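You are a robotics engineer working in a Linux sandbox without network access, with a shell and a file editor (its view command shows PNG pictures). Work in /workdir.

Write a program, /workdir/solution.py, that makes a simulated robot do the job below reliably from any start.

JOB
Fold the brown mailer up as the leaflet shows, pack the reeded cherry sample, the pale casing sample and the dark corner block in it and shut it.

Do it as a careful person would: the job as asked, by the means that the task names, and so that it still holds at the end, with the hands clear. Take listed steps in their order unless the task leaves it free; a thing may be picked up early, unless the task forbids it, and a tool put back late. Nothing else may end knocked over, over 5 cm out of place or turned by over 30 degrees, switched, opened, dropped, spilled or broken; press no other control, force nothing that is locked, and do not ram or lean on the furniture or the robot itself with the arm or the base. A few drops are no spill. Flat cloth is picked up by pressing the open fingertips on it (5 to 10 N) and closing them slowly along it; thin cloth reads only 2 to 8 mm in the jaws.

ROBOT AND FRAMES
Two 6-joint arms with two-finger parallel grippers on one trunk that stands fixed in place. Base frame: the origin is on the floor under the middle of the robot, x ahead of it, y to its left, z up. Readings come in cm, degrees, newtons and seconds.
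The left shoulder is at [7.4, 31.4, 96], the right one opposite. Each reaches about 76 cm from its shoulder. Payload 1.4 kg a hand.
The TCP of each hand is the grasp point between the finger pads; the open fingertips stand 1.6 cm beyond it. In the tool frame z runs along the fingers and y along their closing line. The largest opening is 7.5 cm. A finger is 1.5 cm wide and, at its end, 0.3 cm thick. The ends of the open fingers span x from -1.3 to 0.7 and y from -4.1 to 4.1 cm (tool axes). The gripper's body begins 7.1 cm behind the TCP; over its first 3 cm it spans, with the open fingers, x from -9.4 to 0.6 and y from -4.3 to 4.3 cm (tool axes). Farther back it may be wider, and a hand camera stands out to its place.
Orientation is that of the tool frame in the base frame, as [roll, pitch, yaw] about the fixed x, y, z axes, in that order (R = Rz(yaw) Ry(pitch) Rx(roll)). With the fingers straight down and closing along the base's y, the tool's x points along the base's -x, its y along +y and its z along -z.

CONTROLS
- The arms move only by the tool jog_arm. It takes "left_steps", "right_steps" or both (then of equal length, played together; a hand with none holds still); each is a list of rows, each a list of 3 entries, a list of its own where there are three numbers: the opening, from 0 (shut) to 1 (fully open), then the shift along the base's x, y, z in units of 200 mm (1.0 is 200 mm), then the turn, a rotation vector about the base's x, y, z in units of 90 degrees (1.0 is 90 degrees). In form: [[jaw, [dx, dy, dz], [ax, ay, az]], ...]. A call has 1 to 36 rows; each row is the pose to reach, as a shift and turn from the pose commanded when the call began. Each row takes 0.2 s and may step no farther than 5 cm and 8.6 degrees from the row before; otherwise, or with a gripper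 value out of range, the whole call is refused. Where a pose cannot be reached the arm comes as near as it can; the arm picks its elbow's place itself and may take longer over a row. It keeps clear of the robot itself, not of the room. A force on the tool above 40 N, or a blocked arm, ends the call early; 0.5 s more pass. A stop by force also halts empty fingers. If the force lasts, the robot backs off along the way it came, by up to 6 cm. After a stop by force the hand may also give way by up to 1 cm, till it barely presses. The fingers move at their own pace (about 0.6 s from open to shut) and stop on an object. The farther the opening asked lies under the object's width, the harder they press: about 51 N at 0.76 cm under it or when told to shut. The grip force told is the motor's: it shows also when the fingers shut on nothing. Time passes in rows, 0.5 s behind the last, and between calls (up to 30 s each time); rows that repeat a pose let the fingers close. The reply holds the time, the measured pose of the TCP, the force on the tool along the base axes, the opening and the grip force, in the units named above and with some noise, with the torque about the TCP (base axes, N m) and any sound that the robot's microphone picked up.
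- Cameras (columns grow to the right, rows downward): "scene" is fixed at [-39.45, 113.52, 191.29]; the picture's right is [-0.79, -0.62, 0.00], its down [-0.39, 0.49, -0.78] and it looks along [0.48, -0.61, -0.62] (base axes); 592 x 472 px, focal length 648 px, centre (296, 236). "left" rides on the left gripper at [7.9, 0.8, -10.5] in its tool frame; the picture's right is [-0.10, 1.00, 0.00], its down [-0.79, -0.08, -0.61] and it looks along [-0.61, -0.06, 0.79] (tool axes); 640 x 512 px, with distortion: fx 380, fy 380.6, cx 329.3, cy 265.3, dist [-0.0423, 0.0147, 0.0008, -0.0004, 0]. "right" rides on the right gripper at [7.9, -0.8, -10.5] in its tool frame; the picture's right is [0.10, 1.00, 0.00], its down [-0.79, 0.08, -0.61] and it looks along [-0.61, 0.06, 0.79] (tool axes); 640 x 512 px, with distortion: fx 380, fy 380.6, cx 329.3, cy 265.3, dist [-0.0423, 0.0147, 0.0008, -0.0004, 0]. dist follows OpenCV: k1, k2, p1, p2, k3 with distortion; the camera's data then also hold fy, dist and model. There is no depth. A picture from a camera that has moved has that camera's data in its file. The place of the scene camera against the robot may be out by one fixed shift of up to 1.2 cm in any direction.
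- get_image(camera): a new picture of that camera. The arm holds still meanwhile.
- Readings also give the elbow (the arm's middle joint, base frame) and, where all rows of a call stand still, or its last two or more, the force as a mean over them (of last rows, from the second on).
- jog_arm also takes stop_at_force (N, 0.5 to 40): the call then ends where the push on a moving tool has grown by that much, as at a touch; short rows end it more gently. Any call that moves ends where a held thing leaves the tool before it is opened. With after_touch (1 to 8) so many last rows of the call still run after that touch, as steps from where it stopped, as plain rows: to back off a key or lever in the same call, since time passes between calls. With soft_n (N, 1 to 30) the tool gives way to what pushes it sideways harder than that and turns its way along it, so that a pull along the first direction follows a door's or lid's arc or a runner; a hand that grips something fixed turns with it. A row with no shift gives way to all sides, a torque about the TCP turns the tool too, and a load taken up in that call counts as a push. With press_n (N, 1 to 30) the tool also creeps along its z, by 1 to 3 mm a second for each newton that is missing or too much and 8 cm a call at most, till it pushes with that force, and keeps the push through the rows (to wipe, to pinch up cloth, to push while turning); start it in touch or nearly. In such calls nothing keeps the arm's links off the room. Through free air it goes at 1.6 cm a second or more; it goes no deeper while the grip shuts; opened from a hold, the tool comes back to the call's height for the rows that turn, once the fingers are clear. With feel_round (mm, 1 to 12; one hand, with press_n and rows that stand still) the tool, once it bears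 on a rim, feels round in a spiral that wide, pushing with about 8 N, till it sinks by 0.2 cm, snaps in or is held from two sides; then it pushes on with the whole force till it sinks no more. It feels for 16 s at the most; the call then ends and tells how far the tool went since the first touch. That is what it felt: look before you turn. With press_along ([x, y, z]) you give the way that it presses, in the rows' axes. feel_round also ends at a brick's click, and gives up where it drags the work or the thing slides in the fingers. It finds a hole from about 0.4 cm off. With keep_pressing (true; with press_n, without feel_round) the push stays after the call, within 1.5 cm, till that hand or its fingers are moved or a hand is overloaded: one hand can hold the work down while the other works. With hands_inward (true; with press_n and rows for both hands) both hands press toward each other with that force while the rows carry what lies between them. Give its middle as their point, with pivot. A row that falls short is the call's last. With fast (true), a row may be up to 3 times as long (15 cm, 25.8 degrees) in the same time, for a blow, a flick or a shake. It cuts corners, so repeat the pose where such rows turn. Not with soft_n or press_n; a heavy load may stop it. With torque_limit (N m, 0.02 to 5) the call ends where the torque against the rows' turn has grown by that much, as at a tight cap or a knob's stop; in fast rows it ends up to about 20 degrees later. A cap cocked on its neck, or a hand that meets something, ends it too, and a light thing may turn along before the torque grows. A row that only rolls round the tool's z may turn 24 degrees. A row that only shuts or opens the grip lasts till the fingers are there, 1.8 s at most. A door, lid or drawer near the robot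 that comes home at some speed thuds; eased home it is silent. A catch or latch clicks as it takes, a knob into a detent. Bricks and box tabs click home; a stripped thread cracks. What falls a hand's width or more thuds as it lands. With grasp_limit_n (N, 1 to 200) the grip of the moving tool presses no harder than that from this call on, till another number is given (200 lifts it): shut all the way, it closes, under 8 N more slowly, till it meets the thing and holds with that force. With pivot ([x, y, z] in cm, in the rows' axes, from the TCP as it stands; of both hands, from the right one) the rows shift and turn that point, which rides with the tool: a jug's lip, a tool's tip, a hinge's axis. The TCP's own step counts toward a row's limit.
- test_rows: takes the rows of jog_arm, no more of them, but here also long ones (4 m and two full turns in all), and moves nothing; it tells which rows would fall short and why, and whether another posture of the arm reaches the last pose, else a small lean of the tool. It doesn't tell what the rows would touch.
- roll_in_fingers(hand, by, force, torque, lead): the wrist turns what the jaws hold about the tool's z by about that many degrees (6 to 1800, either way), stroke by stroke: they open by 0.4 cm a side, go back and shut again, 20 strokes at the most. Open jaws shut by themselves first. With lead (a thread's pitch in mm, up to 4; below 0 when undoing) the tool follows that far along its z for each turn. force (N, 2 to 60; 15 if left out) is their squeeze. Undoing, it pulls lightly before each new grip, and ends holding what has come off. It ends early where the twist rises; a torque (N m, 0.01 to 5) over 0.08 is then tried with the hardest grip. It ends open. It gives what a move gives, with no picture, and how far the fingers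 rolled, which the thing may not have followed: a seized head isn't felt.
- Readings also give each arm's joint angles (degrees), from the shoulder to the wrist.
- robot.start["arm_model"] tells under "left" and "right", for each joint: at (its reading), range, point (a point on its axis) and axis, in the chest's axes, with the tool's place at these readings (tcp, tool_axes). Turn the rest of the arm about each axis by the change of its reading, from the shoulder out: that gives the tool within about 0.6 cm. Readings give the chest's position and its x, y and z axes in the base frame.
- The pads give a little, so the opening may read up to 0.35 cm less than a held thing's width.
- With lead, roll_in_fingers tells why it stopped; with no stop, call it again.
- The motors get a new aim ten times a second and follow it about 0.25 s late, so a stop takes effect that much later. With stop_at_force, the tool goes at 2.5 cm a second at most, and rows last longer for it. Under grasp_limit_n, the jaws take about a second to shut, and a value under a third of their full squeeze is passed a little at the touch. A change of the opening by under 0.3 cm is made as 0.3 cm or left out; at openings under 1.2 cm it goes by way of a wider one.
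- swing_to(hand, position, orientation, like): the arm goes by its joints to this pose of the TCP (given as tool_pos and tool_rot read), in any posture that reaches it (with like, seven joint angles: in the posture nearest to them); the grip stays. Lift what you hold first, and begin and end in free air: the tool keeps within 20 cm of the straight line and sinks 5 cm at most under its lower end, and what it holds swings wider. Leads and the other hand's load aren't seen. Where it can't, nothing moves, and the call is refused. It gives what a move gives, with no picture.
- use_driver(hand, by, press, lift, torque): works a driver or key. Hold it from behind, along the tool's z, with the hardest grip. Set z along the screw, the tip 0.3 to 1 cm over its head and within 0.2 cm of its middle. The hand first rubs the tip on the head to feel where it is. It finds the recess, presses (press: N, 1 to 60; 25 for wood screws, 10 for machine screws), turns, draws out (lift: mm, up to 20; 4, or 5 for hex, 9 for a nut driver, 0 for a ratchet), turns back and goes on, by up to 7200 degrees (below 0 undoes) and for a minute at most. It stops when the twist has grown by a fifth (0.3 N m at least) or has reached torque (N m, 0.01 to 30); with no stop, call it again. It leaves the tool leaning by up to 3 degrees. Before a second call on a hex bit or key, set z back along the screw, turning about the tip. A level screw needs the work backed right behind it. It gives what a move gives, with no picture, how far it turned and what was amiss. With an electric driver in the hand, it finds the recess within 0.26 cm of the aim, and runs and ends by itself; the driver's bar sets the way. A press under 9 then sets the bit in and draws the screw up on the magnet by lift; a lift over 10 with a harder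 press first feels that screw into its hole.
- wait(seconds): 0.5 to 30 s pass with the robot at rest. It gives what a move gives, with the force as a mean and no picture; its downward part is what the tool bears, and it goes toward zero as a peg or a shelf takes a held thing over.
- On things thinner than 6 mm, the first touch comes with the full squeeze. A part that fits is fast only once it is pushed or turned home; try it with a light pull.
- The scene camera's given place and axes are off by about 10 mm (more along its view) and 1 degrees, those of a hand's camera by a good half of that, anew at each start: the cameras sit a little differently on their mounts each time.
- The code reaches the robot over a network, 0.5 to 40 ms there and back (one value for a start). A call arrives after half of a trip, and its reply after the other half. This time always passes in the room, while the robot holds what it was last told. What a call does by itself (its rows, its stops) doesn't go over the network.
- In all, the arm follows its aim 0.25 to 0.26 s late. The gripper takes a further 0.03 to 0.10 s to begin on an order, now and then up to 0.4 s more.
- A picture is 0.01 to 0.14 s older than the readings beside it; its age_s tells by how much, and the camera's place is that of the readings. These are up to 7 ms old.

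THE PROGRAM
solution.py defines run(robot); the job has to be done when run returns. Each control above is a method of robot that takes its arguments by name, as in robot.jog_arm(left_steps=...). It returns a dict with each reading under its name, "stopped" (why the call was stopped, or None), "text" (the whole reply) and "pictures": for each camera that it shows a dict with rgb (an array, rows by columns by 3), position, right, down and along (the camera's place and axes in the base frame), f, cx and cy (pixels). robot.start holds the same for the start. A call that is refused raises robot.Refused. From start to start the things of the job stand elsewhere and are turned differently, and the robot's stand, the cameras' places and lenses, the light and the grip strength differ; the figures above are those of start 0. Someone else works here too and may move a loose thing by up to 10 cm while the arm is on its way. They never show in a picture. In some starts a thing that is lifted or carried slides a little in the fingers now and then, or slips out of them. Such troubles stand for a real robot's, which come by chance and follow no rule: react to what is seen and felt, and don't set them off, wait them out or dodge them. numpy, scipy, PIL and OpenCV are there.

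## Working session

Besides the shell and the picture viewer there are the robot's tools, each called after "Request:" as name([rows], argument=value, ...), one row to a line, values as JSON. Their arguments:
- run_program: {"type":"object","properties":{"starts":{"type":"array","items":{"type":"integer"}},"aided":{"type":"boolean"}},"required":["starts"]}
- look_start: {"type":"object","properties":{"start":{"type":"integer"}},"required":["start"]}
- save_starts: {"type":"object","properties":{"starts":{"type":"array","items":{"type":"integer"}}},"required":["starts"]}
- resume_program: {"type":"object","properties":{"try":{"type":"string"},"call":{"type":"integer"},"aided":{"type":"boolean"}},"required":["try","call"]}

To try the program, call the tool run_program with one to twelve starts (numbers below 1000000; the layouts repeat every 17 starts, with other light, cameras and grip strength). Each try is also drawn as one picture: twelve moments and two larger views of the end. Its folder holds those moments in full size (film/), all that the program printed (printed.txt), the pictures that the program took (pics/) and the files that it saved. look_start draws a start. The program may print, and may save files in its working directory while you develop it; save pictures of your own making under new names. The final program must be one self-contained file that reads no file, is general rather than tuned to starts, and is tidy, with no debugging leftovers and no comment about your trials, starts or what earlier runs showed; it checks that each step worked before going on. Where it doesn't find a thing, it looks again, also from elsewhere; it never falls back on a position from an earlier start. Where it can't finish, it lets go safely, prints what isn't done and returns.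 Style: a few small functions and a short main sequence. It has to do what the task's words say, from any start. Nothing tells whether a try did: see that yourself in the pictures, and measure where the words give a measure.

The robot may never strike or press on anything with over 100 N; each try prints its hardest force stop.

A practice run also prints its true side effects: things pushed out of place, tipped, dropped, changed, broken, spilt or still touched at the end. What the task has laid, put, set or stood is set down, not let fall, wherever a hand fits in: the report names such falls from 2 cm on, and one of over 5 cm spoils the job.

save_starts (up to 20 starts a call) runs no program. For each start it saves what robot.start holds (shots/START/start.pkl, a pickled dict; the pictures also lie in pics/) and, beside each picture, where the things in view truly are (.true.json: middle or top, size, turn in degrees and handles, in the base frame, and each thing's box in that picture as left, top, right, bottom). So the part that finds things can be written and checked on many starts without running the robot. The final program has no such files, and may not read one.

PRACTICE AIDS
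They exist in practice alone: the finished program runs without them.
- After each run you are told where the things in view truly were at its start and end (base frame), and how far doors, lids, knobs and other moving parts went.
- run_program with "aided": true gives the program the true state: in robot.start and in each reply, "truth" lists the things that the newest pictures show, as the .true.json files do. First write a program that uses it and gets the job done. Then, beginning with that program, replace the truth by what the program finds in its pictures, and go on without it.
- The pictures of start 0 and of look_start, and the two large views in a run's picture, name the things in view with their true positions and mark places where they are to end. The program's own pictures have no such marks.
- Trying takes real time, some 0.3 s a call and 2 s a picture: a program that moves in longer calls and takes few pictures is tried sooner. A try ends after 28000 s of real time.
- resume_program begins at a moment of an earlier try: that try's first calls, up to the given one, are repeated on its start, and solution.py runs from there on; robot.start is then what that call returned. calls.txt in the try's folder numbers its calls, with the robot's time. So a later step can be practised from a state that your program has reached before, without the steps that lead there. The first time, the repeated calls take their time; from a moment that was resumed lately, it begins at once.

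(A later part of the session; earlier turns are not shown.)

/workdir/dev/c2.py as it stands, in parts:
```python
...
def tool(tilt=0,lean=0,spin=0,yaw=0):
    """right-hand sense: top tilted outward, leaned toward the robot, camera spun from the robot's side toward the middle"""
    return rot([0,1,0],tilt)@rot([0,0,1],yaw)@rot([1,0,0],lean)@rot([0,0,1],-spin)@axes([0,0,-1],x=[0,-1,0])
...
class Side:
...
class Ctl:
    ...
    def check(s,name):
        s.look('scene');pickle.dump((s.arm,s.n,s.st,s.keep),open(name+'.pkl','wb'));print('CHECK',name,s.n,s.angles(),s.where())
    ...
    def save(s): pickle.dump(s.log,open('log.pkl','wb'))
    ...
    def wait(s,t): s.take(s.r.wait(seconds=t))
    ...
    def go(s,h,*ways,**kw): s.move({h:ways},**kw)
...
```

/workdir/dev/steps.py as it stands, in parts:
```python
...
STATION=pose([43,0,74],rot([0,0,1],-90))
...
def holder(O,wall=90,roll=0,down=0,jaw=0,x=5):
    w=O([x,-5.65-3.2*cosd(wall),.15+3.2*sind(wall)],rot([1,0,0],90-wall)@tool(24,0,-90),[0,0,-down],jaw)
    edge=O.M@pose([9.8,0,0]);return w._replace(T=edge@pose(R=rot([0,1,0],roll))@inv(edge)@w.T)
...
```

Request:
resume_program(try="039_start16", call=114, aided=true)

```text
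start 16: the program ran to its end; ended at 288 s after 41 calls; force stops 0; side effects: sample box front is still touched; picture: runs/040_start16/film.png
truly, at the start (base frame, cm): brown mailer middle [41.6, -4.5, 74.1], turned -86.0 degrees; reeded cherry sample middle [33.2, 26.8, 74.9], turned 104.0 degrees; brown mailer inside top [42.0, -4.5, 74.3], turned -86.0 degrees; pale casing sample middle [57.8, 17.8, 74.9], turned -105.0 degrees; dark corner block middle [48.6, -40.5, 74.9], turned -137.0 degrees; brown mailer right front ear middle [33.8, -17.1, 74.1], turned to -0.0 degrees (shut 90.0, open 0.0); brown mailer right outer wall middle [42.5, -17.5, 74.1], turned to -0.0 degrees (shut 90.0, open 0.0); brown mailer right wall top middle [42.8, -20.9, 74.1], turned to 0.0 degrees (shut 90.0, open 0.0); brown mailer right inner wall middle [43.1, -24.4, 74.1], turned to 0.0 degrees (shut 90.0, open 0.0); brown mailer front wall middle [32.8, -5.2, 74.1], turned to 0.0 degrees (shut 90.0, open 0.0); brown mailer right back ear middle [51.1, -15.8, 74.1], turned to 0.0 degrees (shut 90.0, open 0.0); brown mailer left front ear middle [32.0, 6.8, 74.1], turned to -0.0 degrees (shut 90.0, open 0.0); brown mailer left inner wall middle [40.1, 15.4, 74.1], turned to 0.0 degrees (shut 90.0, open 0.0); brown mailer left wall top middle [40.3, 11.9, 74.1], turned to 0.0 degrees (shut 90.0, open 0.0); brown mailer left outer wall middle [40.6, 8.5, 74.1], turned to -0.0 degrees (shut 90.0, open 0.0); brown mailer back wall middle [50.4, -3.8, 74.1], turned to -0.0 degrees (shut 90.0, open 0.0)
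truly, at the end (base frame, cm): brown mailer middle [43.4, -0.5, 74.3], turned -89.0 degrees; reeded cherry sample middle [32.8, 28.1, 74.9], turned 114.0 degrees; brown mailer inside top [43.8, -0.5, 74.4], turned -89.0 degrees; pale casing sample middle [57.6, 20.7, 74.9], turned -109.0 degrees; dark corner block middle [48.6, -40.5, 74.9], turned -137.0 degrees; brown mailer left front ear middle [37.7, 11.5, 77.2], turned to 0.1 degrees (shut 90.0, open 0.0); brown mailer front wall middle [37.8, -0.5, 77.4], turned to 90.6 degrees (shut 90.0, open 0.0); brown mailer left outer wall middle [43.3, 12.5, 74.2], turned to 0.4 degrees (shut 90.0, open 0.0); brown mailer left wall top middle [43.3, 16.0, 74.2], turned to 1.1 degrees (shut 90.0, open 0.0); brown mailer left back ear middle [49.6, 11.6, 77.1], turned to 0.1 degrees (shut 90.0, open 0.0); brown mailer right wall top middle [43.6, -14.3, 79.6], turned to 31.4 degrees (shut 90.0, open 0.0); brown mailer back wall middle [49.8, -0.4, 77.3], turned to 78.3 degrees (shut 90.0, open 0.0); brown mailer right inner wall middle [43.6, -11.5, 81.2], turned to 73.3 degrees (shut 90.0, open 0.0); brown mailer left inner wall middle [43.3, 19.4, 74.3], turned to 1.0 degrees (shut 90.0, open 0.0); brown mailer right lid wing middle [51.6, -11.4, 85.9], turned to 1.0 degrees (shut 90.0, open 0.0); brown mailer left lid wing middle [51.5, 10.7, 85.7], turned to 0.1 degrees (shut 90.0, open 0.0)
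truly, parts that move: brown mailer right front ear turns from 90 (shut) to 0 (open) degrees: -0 at the start, -0 to 90.1 on the way, 87.2 at the end; brown mailer right outer wall turns from 90 (shut) to 0 (open) degrees: -0 at the start, -0 to 90.5 on the way, 90.4 at the end; brown mailer right wall top turns from 90 (shut) to 0 (open) degrees: 0 at the start, 0 to 64.5 on the way, 31.4 at the end; brown mailer right inner wall turns from 90 (shut) to 0 (open) degrees: 0 at the start, 0 to 124.9 on the way, 73.3 at the end; brown mailer front wall turns from 90 (shut) to 0 (open) degrees: 0 at the start, 0 to 91.5 on the way, 90.6 at the end; brown mailer right back ear turns from 90 (shut) to 0 (open) degrees: 0 at the start, 0 to 138.1 on the way, 89.9 at the end; brown mailer left front ear turns from 90 (shut) to 0 (open) degrees: -0 at the start, -0 to 0.1 on the way, 0.1 at the end; brown mailer left inner wall turns from 90 (shut) to 0 (open) degrees: 0 at the start, 0 to 1.1 on the way, 1 at the end
#117 0 2.75  r [9.6 0.2 1.9] e [-0.1 -0.3  0.1] F [0 2 5] bw=76 fw=91 rbe=89 rfe=90 riw=116 row=90 rwt=42 box[43.5, 0.0, 74.2] y-89 t0
#119 first 0.82  r [9.4 0.3 1.8] e [ 0.  -0.2 -0. ] F [-1  2  3] bw=76 fw=91 rbe=90 rfe=90 riw=125 row=90 rwt=54 box[43.5, 0.0, 74.2] y-89 t0
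CHECK sq 120 bw=76 fw=91 rbe=90 rfe=90 riw=124 row=90 rwt=55 box[43.5, 0.0, 74.2] y-89 t0
#122 creep 0.82  r [9.4 0.3 1.8] e [ 0.  -0.2 -0. ] F [0 1 5] bw=81 fw=91 rbe=90 rfe=90 riw=122 row=90 rwt=58 box[43.5, 0.0, 74.2] y-89 t0
#126 1.6 0.82  r [ 9.6 -0.3  0.7] e [ 0.2 -0.8 -1.1] F [ 0  0 -1] bw=81 fw=91 rbe=90 rfe=90 riw=122 row=90 rwt=57 box[43.5, -0.1, 74.2] y-89 t0
#130 1.6 0.82  r [ 9.7 -0.4  0.6] e [ 0.3 -0.9 -1.2] F [-1  0  0] bw=81 fw=91 rbe=90 rfe=90 riw=122 row=90 rwt=57 box[43.5, -0.2, 74.2] y-89 t0
#134 2.2 0.82  r [ 9.7 -0.4  0.6] e [ 0.3 -0.9 -1.2] F [-2  1 -1] bw=82 fw=91 rbe=90 rfe=90 riw=122 row=90 rwt=57 box[43.4, -0.2, 74.2] y-89 t0
#138 2.2 0.82  r [ 9.8 -0.5  0.6] e [ 0.4 -1.  -1.2] F [0 0 1] bw=82 fw=91 rbe=90 rfe=90 riw=122 row=90 rwt=57 box[43.4, -0.3, 74.2] y-89 t0
#142 3 0.82  r [ 9.8 -0.5  0.6] e [ 0.4 -1.  -1.2] F [-1  1  0] bw=82 fw=91 rbe=90 rfe=90 riw=123 row=90 rwt=57 box[43.4, -0.3, 74.2] y-89 t1
#146 3 0.82  r [ 9.9 -0.5  0.6] e [ 0.5 -1.  -1.2] F [-1  2  0] bw=82 fw=91 rbe=90 rfe=90 riw=123 row=90 rwt=57 box[43.4, -0.3, 74.2] y-89 t1
#149 down 0.82  r [ 9.8 -1.1  0.1] e [ 0.4 -1.6 -1.7] F [-2  2 11] bw=82 fw=91 rbe=90 rfe=90 riw=121 row=90 rwt=59 box[43.3, -0.3, 74.2] y-89 t0
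#154 free r [19.8 -2.  15.7] e [-0.2  0.  -0.3] F [-1  0 -2] bw=78 fw=91 riw=73 rwt=31 box[43.4, -0.5, 74.3] y-89 t1
CHECK x 155 bw=78 fw=91 riw=73 rwt=31 box[43.4, -0.5, 74.3] y-89 t1
```

```bash
cd /workdir
cat > solution.py <<'E'
import sys; sys.path.insert(0,'/workdir/dev')
from steps import *
def run(robot):
    b=Ctl(robot,resume='040_start16/sq');h='right';L=25
    O=Side('left',STATION);S=Side('right',STATION)
    def see(t): b.see(S,f"{t} {b.st[h+'_opening']} {b.st[h+'_grip_force']} {'CLICK' if 'click' in b.last['text'] else ''}",('left',))
    def c(gap,f=4,z=1.8): return S([9.4,.5,z],tool(0,L),[0,0,-f],jaw=gap/7.5)
    try:
        for i in range(3): b.wait(20);see('creep')
        b.go(h,c(0),c(0),grasp_limit_n=12);b.wait(3);see('light')
        for f in(10,16,22,28):
            b.go(h,c(0,f,1));see(f);b.wait(5);see('w')
        b.go(h,c(0,0,1),grasp_limit_n=200)
        b.go(h,S([9.5,.5,2.5],tool(0,L),jaw=.6),S([9.5,-2,10],tool(0,L),jaw=.6),S([20,-2,16],tool(20,L),jaw=.5));b.see(S,'free');b.check('x')
    except Trouble as e: print('TROUBLE',e)
    b.save()
E
```

```text
(no output)
```

Request:
resume_program(try="040_start16", call=120, aided=true)

```text
start 16: the program ran to its end; ended at 325 s after 31 calls; force stops 0; side effects: sample box front is still touched; picture: runs/041_start16/film.png
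truly, at the start (base frame, cm): brown mailer middle [41.6, -4.5, 74.1], turned -86.0 degrees; reeded cherry sample middle [33.2, 26.8, 74.9], turned 104.0 degrees; brown mailer inside top [42.0, -4.5, 74.3], turned -86.0 degrees; pale casing sample middle [57.8, 17.8, 74.9], turned -105.0 degrees; dark corner block middle [48.6, -40.5, 74.9], turned -137.0 degrees; brown mailer right front ear middle [33.8, -17.1, 74.1], turned to -0.0 degrees (shut 90.0, open 0.0); brown mailer right outer wall middle [42.5, -17.5, 74.1], turned to -0.0 degrees (shut 90.0, open 0.0); brown mailer right wall top middle [42.8, -20.9, 74.1], turned to 0.0 degrees (shut 90.0, open 0.0); brown mailer right inner wall middle [43.1, -24.4, 74.1], turned to 0.0 degrees (shut 90.0, open 0.0); brown mailer front wall middle [32.8, -5.2, 74.1], turned to 0.0 degrees (shut 90.0, open 0.0); brown mailer right back ear middle [51.1, -15.8, 74.1], turned to 0.0 degrees (shut 90.0, open 0.0); brown mailer left front ear middle [32.0, 6.8, 74.1], turned to -0.0 degrees (shut 90.0, open 0.0); brown mailer left inner wall middle [40.1, 15.4, 74.1], turned to 0.0 degrees (shut 90.0, open 0.0); brown mailer left wall top middle [40.3, 11.9, 74.1], turned to 0.0 degrees (shut 90.0, open 0.0); brown mailer left outer wall middle [40.6, 8.5, 74.1], turned to -0.0 degrees (shut 90.0, open 0.0); brown mailer back wall middle [50.4, -3.8, 74.1], turned to -0.0 degrees (shut 90.0, open 0.0)
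truly, at the end (base frame, cm): brown mailer middle [43.5, -0.3, 74.2], turned -89.0 degrees; reeded cherry sample middle [32.8, 28.1, 74.9], turned 114.0 degrees; brown mailer inside top [43.9, -0.3, 74.4], turned -89.0 degrees; pale casing sample middle [57.6, 20.7, 74.9], turned -109.0 degrees; dark corner block middle [48.6, -40.5, 74.9], turned -137.0 degrees; brown mailer left front ear middle [37.7, 11.6, 77.2], turned to 0.1 degrees (shut 90.0, open 0.0); brown mailer front wall middle [37.9, -0.4, 77.4], turned to 91.1 degrees (shut 90.0, open 0.0); brown mailer left outer wall middle [43.3, 12.7, 74.2], turned to 0.6 degrees (shut 90.0, open 0.0); brown mailer left wall top middle [43.2, 16.2, 74.2], turned to 1.1 degrees (shut 90.0, open 0.0); brown mailer left back ear middle [49.6, 11.8, 77.1], turned to 0.1 degrees (shut 90.0, open 0.0); brown mailer back wall middle [49.8, -0.2, 77.3], turned to 78.4 degrees (shut 90.0, open 0.0); brown mailer right wall top middle [43.7, -14.1, 79.6], turned to 34.9 degrees (shut 90.0, open 0.0); brown mailer right inner wall middle [43.6, -11.2, 81.0], turned to 73.1 degrees (shut 90.0, open 0.0); brown mailer left inner wall middle [43.2, 19.6, 74.3], turned to 0.9 degrees (shut 90.0, open 0.0); brown mailer right lid wing middle [51.6, -11.1, 85.9], turned to 0.9 degrees (shut 90.0, open 0.0); brown mailer left lid wing middle [51.3, 10.9, 85.7], turned to 0.1 degrees (shut 90.0, open 0.0)
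truly, parts that move: brown mailer right front ear turns from 90 (shut) to 0 (open) degrees: -0 at the start, -0 to 89.9 on the way, 89.8 at the end; brown mailer right outer wall turns from 90 (shut) to 0 (open) degrees: -0 at the start, -0 to 90.5 on the way, 90.3 at the end; brown mailer right wall top turns from 90 (shut) to 0 (open) degrees: 0 at the start, 0 to 62.5 on the way, 34.9 at the end; brown mailer right inner wall turns from 90 (shut) to 0 (open) degrees: 0 at the start, 0 to 124.6 on the way, 73.1 at the end; brown mailer front wall turns from 90 (shut) to 0 (open) degrees: 0 at the start, 0 to 91.3 on the way, 91.1 at the end; brown mailer right back ear turns from 90 (shut) to 0 (open) degrees: 0 at the start, 0 to 90 on the way, 89.8 at the end; brown mailer left front ear turns from 90 (shut) to 0 (open) degrees: -0 at the start, -0 to 0.1 on the way, 0.1 at the end; brown mailer left inner wall turns from 90 (shut) to 0 (open) degrees: 0 at the start, 0 to 1.1 on the way, 0.9 at the end
#122 creep 0.82 55.4  r [9.4 0.3 1.8] e [ 0.  -0.2  0. ] F [0 1 5] bw=81 fw=91 rbe=90 rfe=90 riw=122 row=90 rwt=58 box[43.5, 0.0, 74.2] y-89 t0
#124 creep 0.82 55.7  r [9.4 0.3 1.8] e [ 0.  -0.2  0. ] F [-1  1  6] bw=81 fw=91 rbe=90 rfe=90 riw=121 row=90 rwt=58 box[43.5, 0.0, 74.1] y-89 t0
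#126 creep 0.82 55.8  r [9.4 0.3 1.8] e [ 0.  -0.2  0. ] F [0 0 5] bw=82 fw=91 rbe=90 rfe=90 riw=121 row=90 rwt=59 box[43.5, 0.0, 74.1] y-89 t0
#129 light 0.88 15.2  r [9.4 0.3 1.7] e [ 0.  -0.2 -0.1] F [ 3 -4  8] bw=82 fw=91 rbe=90 rfe=90 riw=120 row=90 rwt=60 box[43.5, 0.0, 74.2] y-89 t0
#131 10 0.88 15.2  r [9.4 0.1 1.4] e [ 0.  -0.4  0.4] F [ 2 -4 18] bw=82 fw=91 rbe=90 rfe=90 riw=119 row=90 rwt=60 box[43.5, 0.0, 74.2] y-89 t0
#133 w 0.88 15.5  r [9.4 0.2 1.4] e [ 0.  -0.3  0.4] F [ 1 -4 19] bw=82 fw=91 rbe=90 rfe=90 riw=118 row=90 rwt=61 box[43.5, 0.0, 74.1] y-89 t0
#135 16 0.92 11.9  r [ 9.6 -0.3  0. ] e [ 0.2 -0.8 -1. ] F [-1  0 16] bw=82 fw=91 rbe=90 rfe=90 riw=118 row=90 rwt=62 box[43.5, -0.1, 74.2] y-89 t0
#137 w 0.88 11.0  r [ 9.6 -0.3 -0. ] e [ 0.2 -0.8 -1. ] F [ 0  0 16] bw=82 fw=91 rbe=90 rfe=90 riw=117 row=90 rwt=62 box[43.5, -0.1, 74.2] y-89 t0
#139 22 0.88 11.1  r [ 9.5 -0.4 -0. ] e [ 0.1 -0.9 -1. ] F [-1  2 15] bw=82 fw=91 rbe=90 rfe=90 riw=117 row=90 rwt=62 box[43.5, -0.1, 74.2] y-89 t0
#141 w 0.88 11.4  r [ 9.5 -0.4 -0.1] e [ 0.1 -0.9 -1.1] F [-1  0 17] bw=82 fw=91 rbe=90 rfe=90 riw=117 row=90 rwt=62 box[43.5, -0.1, 74.1] y-89 t0
#143 28 0.88 10.8  r [ 9.6 -0.8 -0.4] e [ 0.2 -1.3 -1.4] F [ 0  1 20] bw=82 fw=91 rbe=90 rfe=90 riw=117 row=90 rwt=62 box[43.5, -0.1, 74.1] y-89 t0
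#145 w 0.88 11.3  r [ 9.6 -0.8 -0.4] e [ 0.2 -1.3 -1.4] F [-1  1 21] bw=82 fw=91 rbe=90 rfe=90 riw=117 row=90 rwt=62 box[43.4, -0.1, 74.1] y-89 t0
#150 free r [19.9 -1.9 15.8] e [-0.1  0.1 -0.2] F [-2  3  0] bw=78 fw=91 riw=73 rwt=35 box[43.5, -0.3, 74.2] y-89 t1
CHECK x 151 bw=78 fw=91 riw=73 rwt=35 box[43.5, -0.3, 74.2] y-89 t1
```

```bash
cd /workdir
cat > solution.py <<'E'
import sys; sys.path.insert(0,'/workdir/dev')
from steps import *
def run(robot):
    b=Ctl(robot,resume='040_start16/sq');h='right';L=25;o='left'
    O=Side('left',STATION);S=Side('right',STATION)
    def see(t,S=S,c=('left','scene')): b.see(S,f"{t} {b.st[h+'_opening']} {'CLICK' if 'click' in b.last['text'] else ''}",c)
    def c(gap,f=4,z=1.8): return S([9.4,.5,z],tool(0,L),[0,0,-f],jaw=gap/7.5)
    try:
        b.wait(15)
        b.go(o,holder(O,90),holder(O,90,jaw=.3),holder(O,90,jaw=.6),O([10,-5.65,11],tool(24,0,-90),jaw=.6),O([22,-3,14],tool(40,10)));see('released')
        P=lambda x,y,z,f=0:O([x,y,z],tool(52,8),[0,-f,0])
        b.arm[o].bias*=0
        b.go(o,P(22,9.5,9),P(16,10,5),P(8,9,4.5),tol=.3)
        b.go(h,c(0),c(0),grasp_limit_n=10)
        for f in(2,4,6,8):
            b.go(o,P(8,6.2,4.5,f),step=.5);b.wait(2);see(f,O)
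        b.check('pushed')
        for f in(12,18):
            b.go(h,c(0,f,1));see(f);b.wait(3);see('w')
        b.go(o,P(8,9,4.5))
        b.go(h,c(0,0,1),grasp_limit_n=200)
        b.go(h,S([9.5,.5,2.5],tool(0,L),jaw=.6),S([9.5,-2,10],tool(0,L),jaw=.6),S([20,-2,16],tool(20,L),jaw=.5));b.see(S,'free');b.check('x')
    except Trouble as e: print('TROUBLE',e)
    b.save()
E
python3 dev/dry.py 040_start16/sq
```

```text
dry done
```

Request:
resume_program(try="040_start16", call=120, aided=true)

```text
start 16: the program ran to its end; ended at 287 s after 45 calls; force stops 0; side effects: none; picture: runs/042_start16/film.png
truly, at the start (base frame, cm): brown mailer middle [41.6, -4.5, 74.1], turned -86.0 degrees; reeded cherry sample middle [33.2, 26.8, 74.9], turned 104.0 degrees; brown mailer inside top [42.0, -4.5, 74.3], turned -86.0 degrees; pale casing sample middle [57.8, 17.8, 74.9], turned -105.0 degrees; dark corner block middle [48.6, -40.5, 74.9], turned -137.0 degrees; brown mailer right front ear middle [33.8, -17.1, 74.1], turned to -0.0 degrees (shut 90.0, open 0.0); brown mailer right outer wall middle [42.5, -17.5, 74.1], turned to -0.0 degrees (shut 90.0, open 0.0); brown mailer right wall top middle [42.8, -20.9, 74.1], turned to 0.0 degrees (shut 90.0, open 0.0); brown mailer right inner wall middle [43.1, -24.4, 74.1], turned to 0.0 degrees (shut 90.0, open 0.0); brown mailer front wall middle [32.8, -5.2, 74.1], turned to 0.0 degrees (shut 90.0, open 0.0); brown mailer right back ear middle [51.1, -15.8, 74.1], turned to 0.0 degrees (shut 90.0, open 0.0); brown mailer left front ear middle [32.0, 6.8, 74.1], turned to -0.0 degrees (shut 90.0, open 0.0); brown mailer left inner wall middle [40.1, 15.4, 74.1], turned to 0.0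 degrees (shut 90.0, open 0.0); brown mailer left wall top middle [40.3, 11.9, 74.1], turned to 0.0 degrees (shut 90.0, open 0.0); brown mailer left outer wall middle [40.6, 8.5, 74.1], turned to -0.0 degrees (shut 90.0, open 0.0); brown mailer back wall middle [50.4, -3.8, 74.1], turned to -0.0 degrees (shut 90.0, open 0.0)
truly, at the end (base frame, cm): reeded cherry sample middle [32.8, 28.1, 74.9], turned 114.0 degrees; pale casing sample middle [57.6, 20.7, 74.9], turned -109.0 degrees; dark corner block middle [48.6, -40.5, 74.9], turned -137.0 degrees; brown mailer right front ear middle [36.1, -16.2, 85.9], turned to 71.3 degrees (shut 90.0, open 0.0); brown mailer left lid wing middle [46.1, 6.0, 74.2], turned to 1.1 degrees (shut 90.0, open 0.0); brown mailer right wall top middle [39.6, -19.3, 81.2], turned to 32.9 degrees (shut 90.0, open 0.0); brown mailer right inner wall middle [40.8, -16.4, 81.7], turned to 71.4 degrees (shut 90.0, open 0.0); brown mailer right outer wall middle [36.7, -17.6, 80.3], turned to 52.4 degrees (shut 90.0, open 0.0); brown mailer tuck flap middle [55.2, -4.3, 74.2], turned to 0.8 degrees (shut 90.0, open 0.0); brown mailer lid middle [47.0, -5.0, 74.2], turned to -0.1 degrees (shut 90.0, open 0.0); brown mailer front wall middle [33.4, -6.1, 87.4], turned to 53.9 degrees (shut 90.0, open 0.0); brown mailer right lid wing middle [47.9, -15.9, 74.2], turned to 0.9 degrees (shut 90.0, open 0.0); brown mailer left inner wall middle [32.1, 13.8, 79.6], turned to 1.1 degrees (shut 90.0, open 0.0); brown mailer left front ear middle [32.4, 5.9, 87.3], turned to 0.1 degrees (shut 90.0, open 0.0); mailer leaflet middle [82.6, -21.4, 87.3], turned -92.0 degrees
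truly, parts that move: brown mailer right front ear turns from 90 (shut) to 0 (open) degrees: -0 at the start, -0 to 90 on the way, 71.3 at the end; brown mailer right outer wall turns from 90 (shut) to 0 (open) degrees: -0 at the start, -0 to 90.5 on the way, 52.4 at the end; brown mailer right wall top turns from 90 (shut) to 0 (open) degrees: 0 at the start, 0 to 63.7 on the way, 32.9 at the end; brown mailer right inner wall turns from 90 (shut) to 0 (open) degrees: 0 at the start, 0 to 124.5 on the way, 71.4 at the end; brown mailer front wall turns from 90 (shut) to 0 (open) degrees: 0 at the start, 0 to 91.2 on the way, 53.9 at the end; brown mailer right back ear turns from 90 (shut) to 0 (open) degrees: 0 at the start, 0 to 90 on the way, 81.7 at the end; brown mailer left front ear turns from 90 (shut) to 0 (open) degrees: -0 at the start, -0 to 0.1 on the way, 0.1 at the end; brown mailer left inner wall turns from 90 (shut) to 0 (open) degrees: 0 at the start, 0 to 1.1 on the way, 1.1 at the end
#124 released 0.82  r [9.4 0.3 1.8] e [ 0.  -0.2  0. ] F [-1  0  5] bw=81 fw=91 rbe=90 rfe=90 riw=122 row=90 rwt=58 box[43.4, 0.1, 74.1] y-89 t0
#133 2 0.99  l [8.4 6.3 4.9] e [0.4 0.1 0.4] F [ 1  6 -2] bw=82 fw=91 llw=11 l=8 rbe=90 rfe=90 riw=119 row=90 rwt=60 box[42.5, 0.3, 74.4] y-84 t1
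#137 4 1.02  l [8.4 5.6 4.7] e [ 0.4 -0.6  0.2] F [ 3 -1  1] bw=82 fw=91 llw=9 l=6 rbe=90 rfe=90 riw=119 row=90 rwt=61 box[42.2, 0.2, 74.4] y-83 t1
#141 6 1.05  l [8.4 4.9 4.5] e [ 0.4 -1.3  0. ] F [3 4 1] bw=82 fw=91 llw=7 l=5 rbe=90 rfe=90 riw=119 row=90 rwt=61 box[41.9, 0.1, 74.3] y-81 t1
#145 8 1.12  l [8.4 4.1 4.3] e [ 0.4 -2.1 -0.2] F [4 2 1] bw=82 fw=91 llw=4 l=3 rbe=90 rfe=90 riw=119 row=90 rwt=61 box[41.5, 0.0, 74.2] y-79 t0
CHECK pushed 146 bw=82 fw=91 llw=4 l=3 rbe=90 rfe=90 riw=119 row=90 rwt=61 box[41.5, 0.0, 74.2] y-79 t0
#149 12 1.16  r [ 9.4 -0.2  1.2] e [ 0.  -0.7  0.2] F [ 1 -1 19] bw=82 fw=90 llw=4 l=3 rbe=90 rfe=90 riw=119 row=90 rwt=61 box[41.5, 0.0, 74.2] y-79 t0
#152 w 1.12  r [ 9.4 -0.2  1.1] e [ 0.  -0.7  0.1] F [ 1 -1 17] bw=90 fw=82 l=-2 rbe=90 rfe=90 riw=116 row=90 rwt=63 box[41.5, 0.0, 74.1] y-79 t0
#155 18 1.16  r [ 9.5 -0.8 -0.1] e [ 0.1 -1.3 -1.1] F [-1  1 19] bw=90 fw=82 l=-3 rbe=90 rfe=90 riw=116 row=90 rwt=64 box[41.4, -0.1, 74.1] y-80 t0
#158 w 1.16  r [ 9.5 -0.8 -0.1] e [ 0.1 -1.3 -1.1] F [ 1  0 19] bw=90 fw=82 l=-3 rbe=90 rfe=90 riw=116 row=90 rwt=64 box[41.4, -0.1, 74.1] y-79 t0
#164 free r [19.9 -1.8 15.8] e [-0.1  0.2 -0.2] F [ 1  0 -2] fw=54 rbe=82 rfe=71 riw=71 row=52 rwt=33 box[33.4, -6.1, 79.5] y-85 t71
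CHECK x 165 fw=54 rfe=71 riw=71 row=52 rwt=33 box[33.4, -6.1, 79.5] y-85 t71 STALE
```

```bash
cd /workdir; ls dev runs | head -100
```

```text
dev:
__pycache__
c2.py
cal.pkl
ctl.py
dry.py
lib.py
mont.py
steps.py
vis.py

runs:
002_start16
003_start16
004_start16
005_start16
006_start13
006_start16
007_start16
008_start16
009_start16
010_start16
011_start16
012_start16
013_start16
014_start16
015_start16
016_start16
017_start16
018_start16
019_start16
020_start16
021_start16
022_start16
023_start16
024_start16
025_start16
026_start16
027_start16
028_start16
029_start16
030_start16
031_start16
032_start16
033_start16
034_start16
035_start16
036_start16
037_start16
038_start16
039_start16
040_start16
041_start16
042_start16
```

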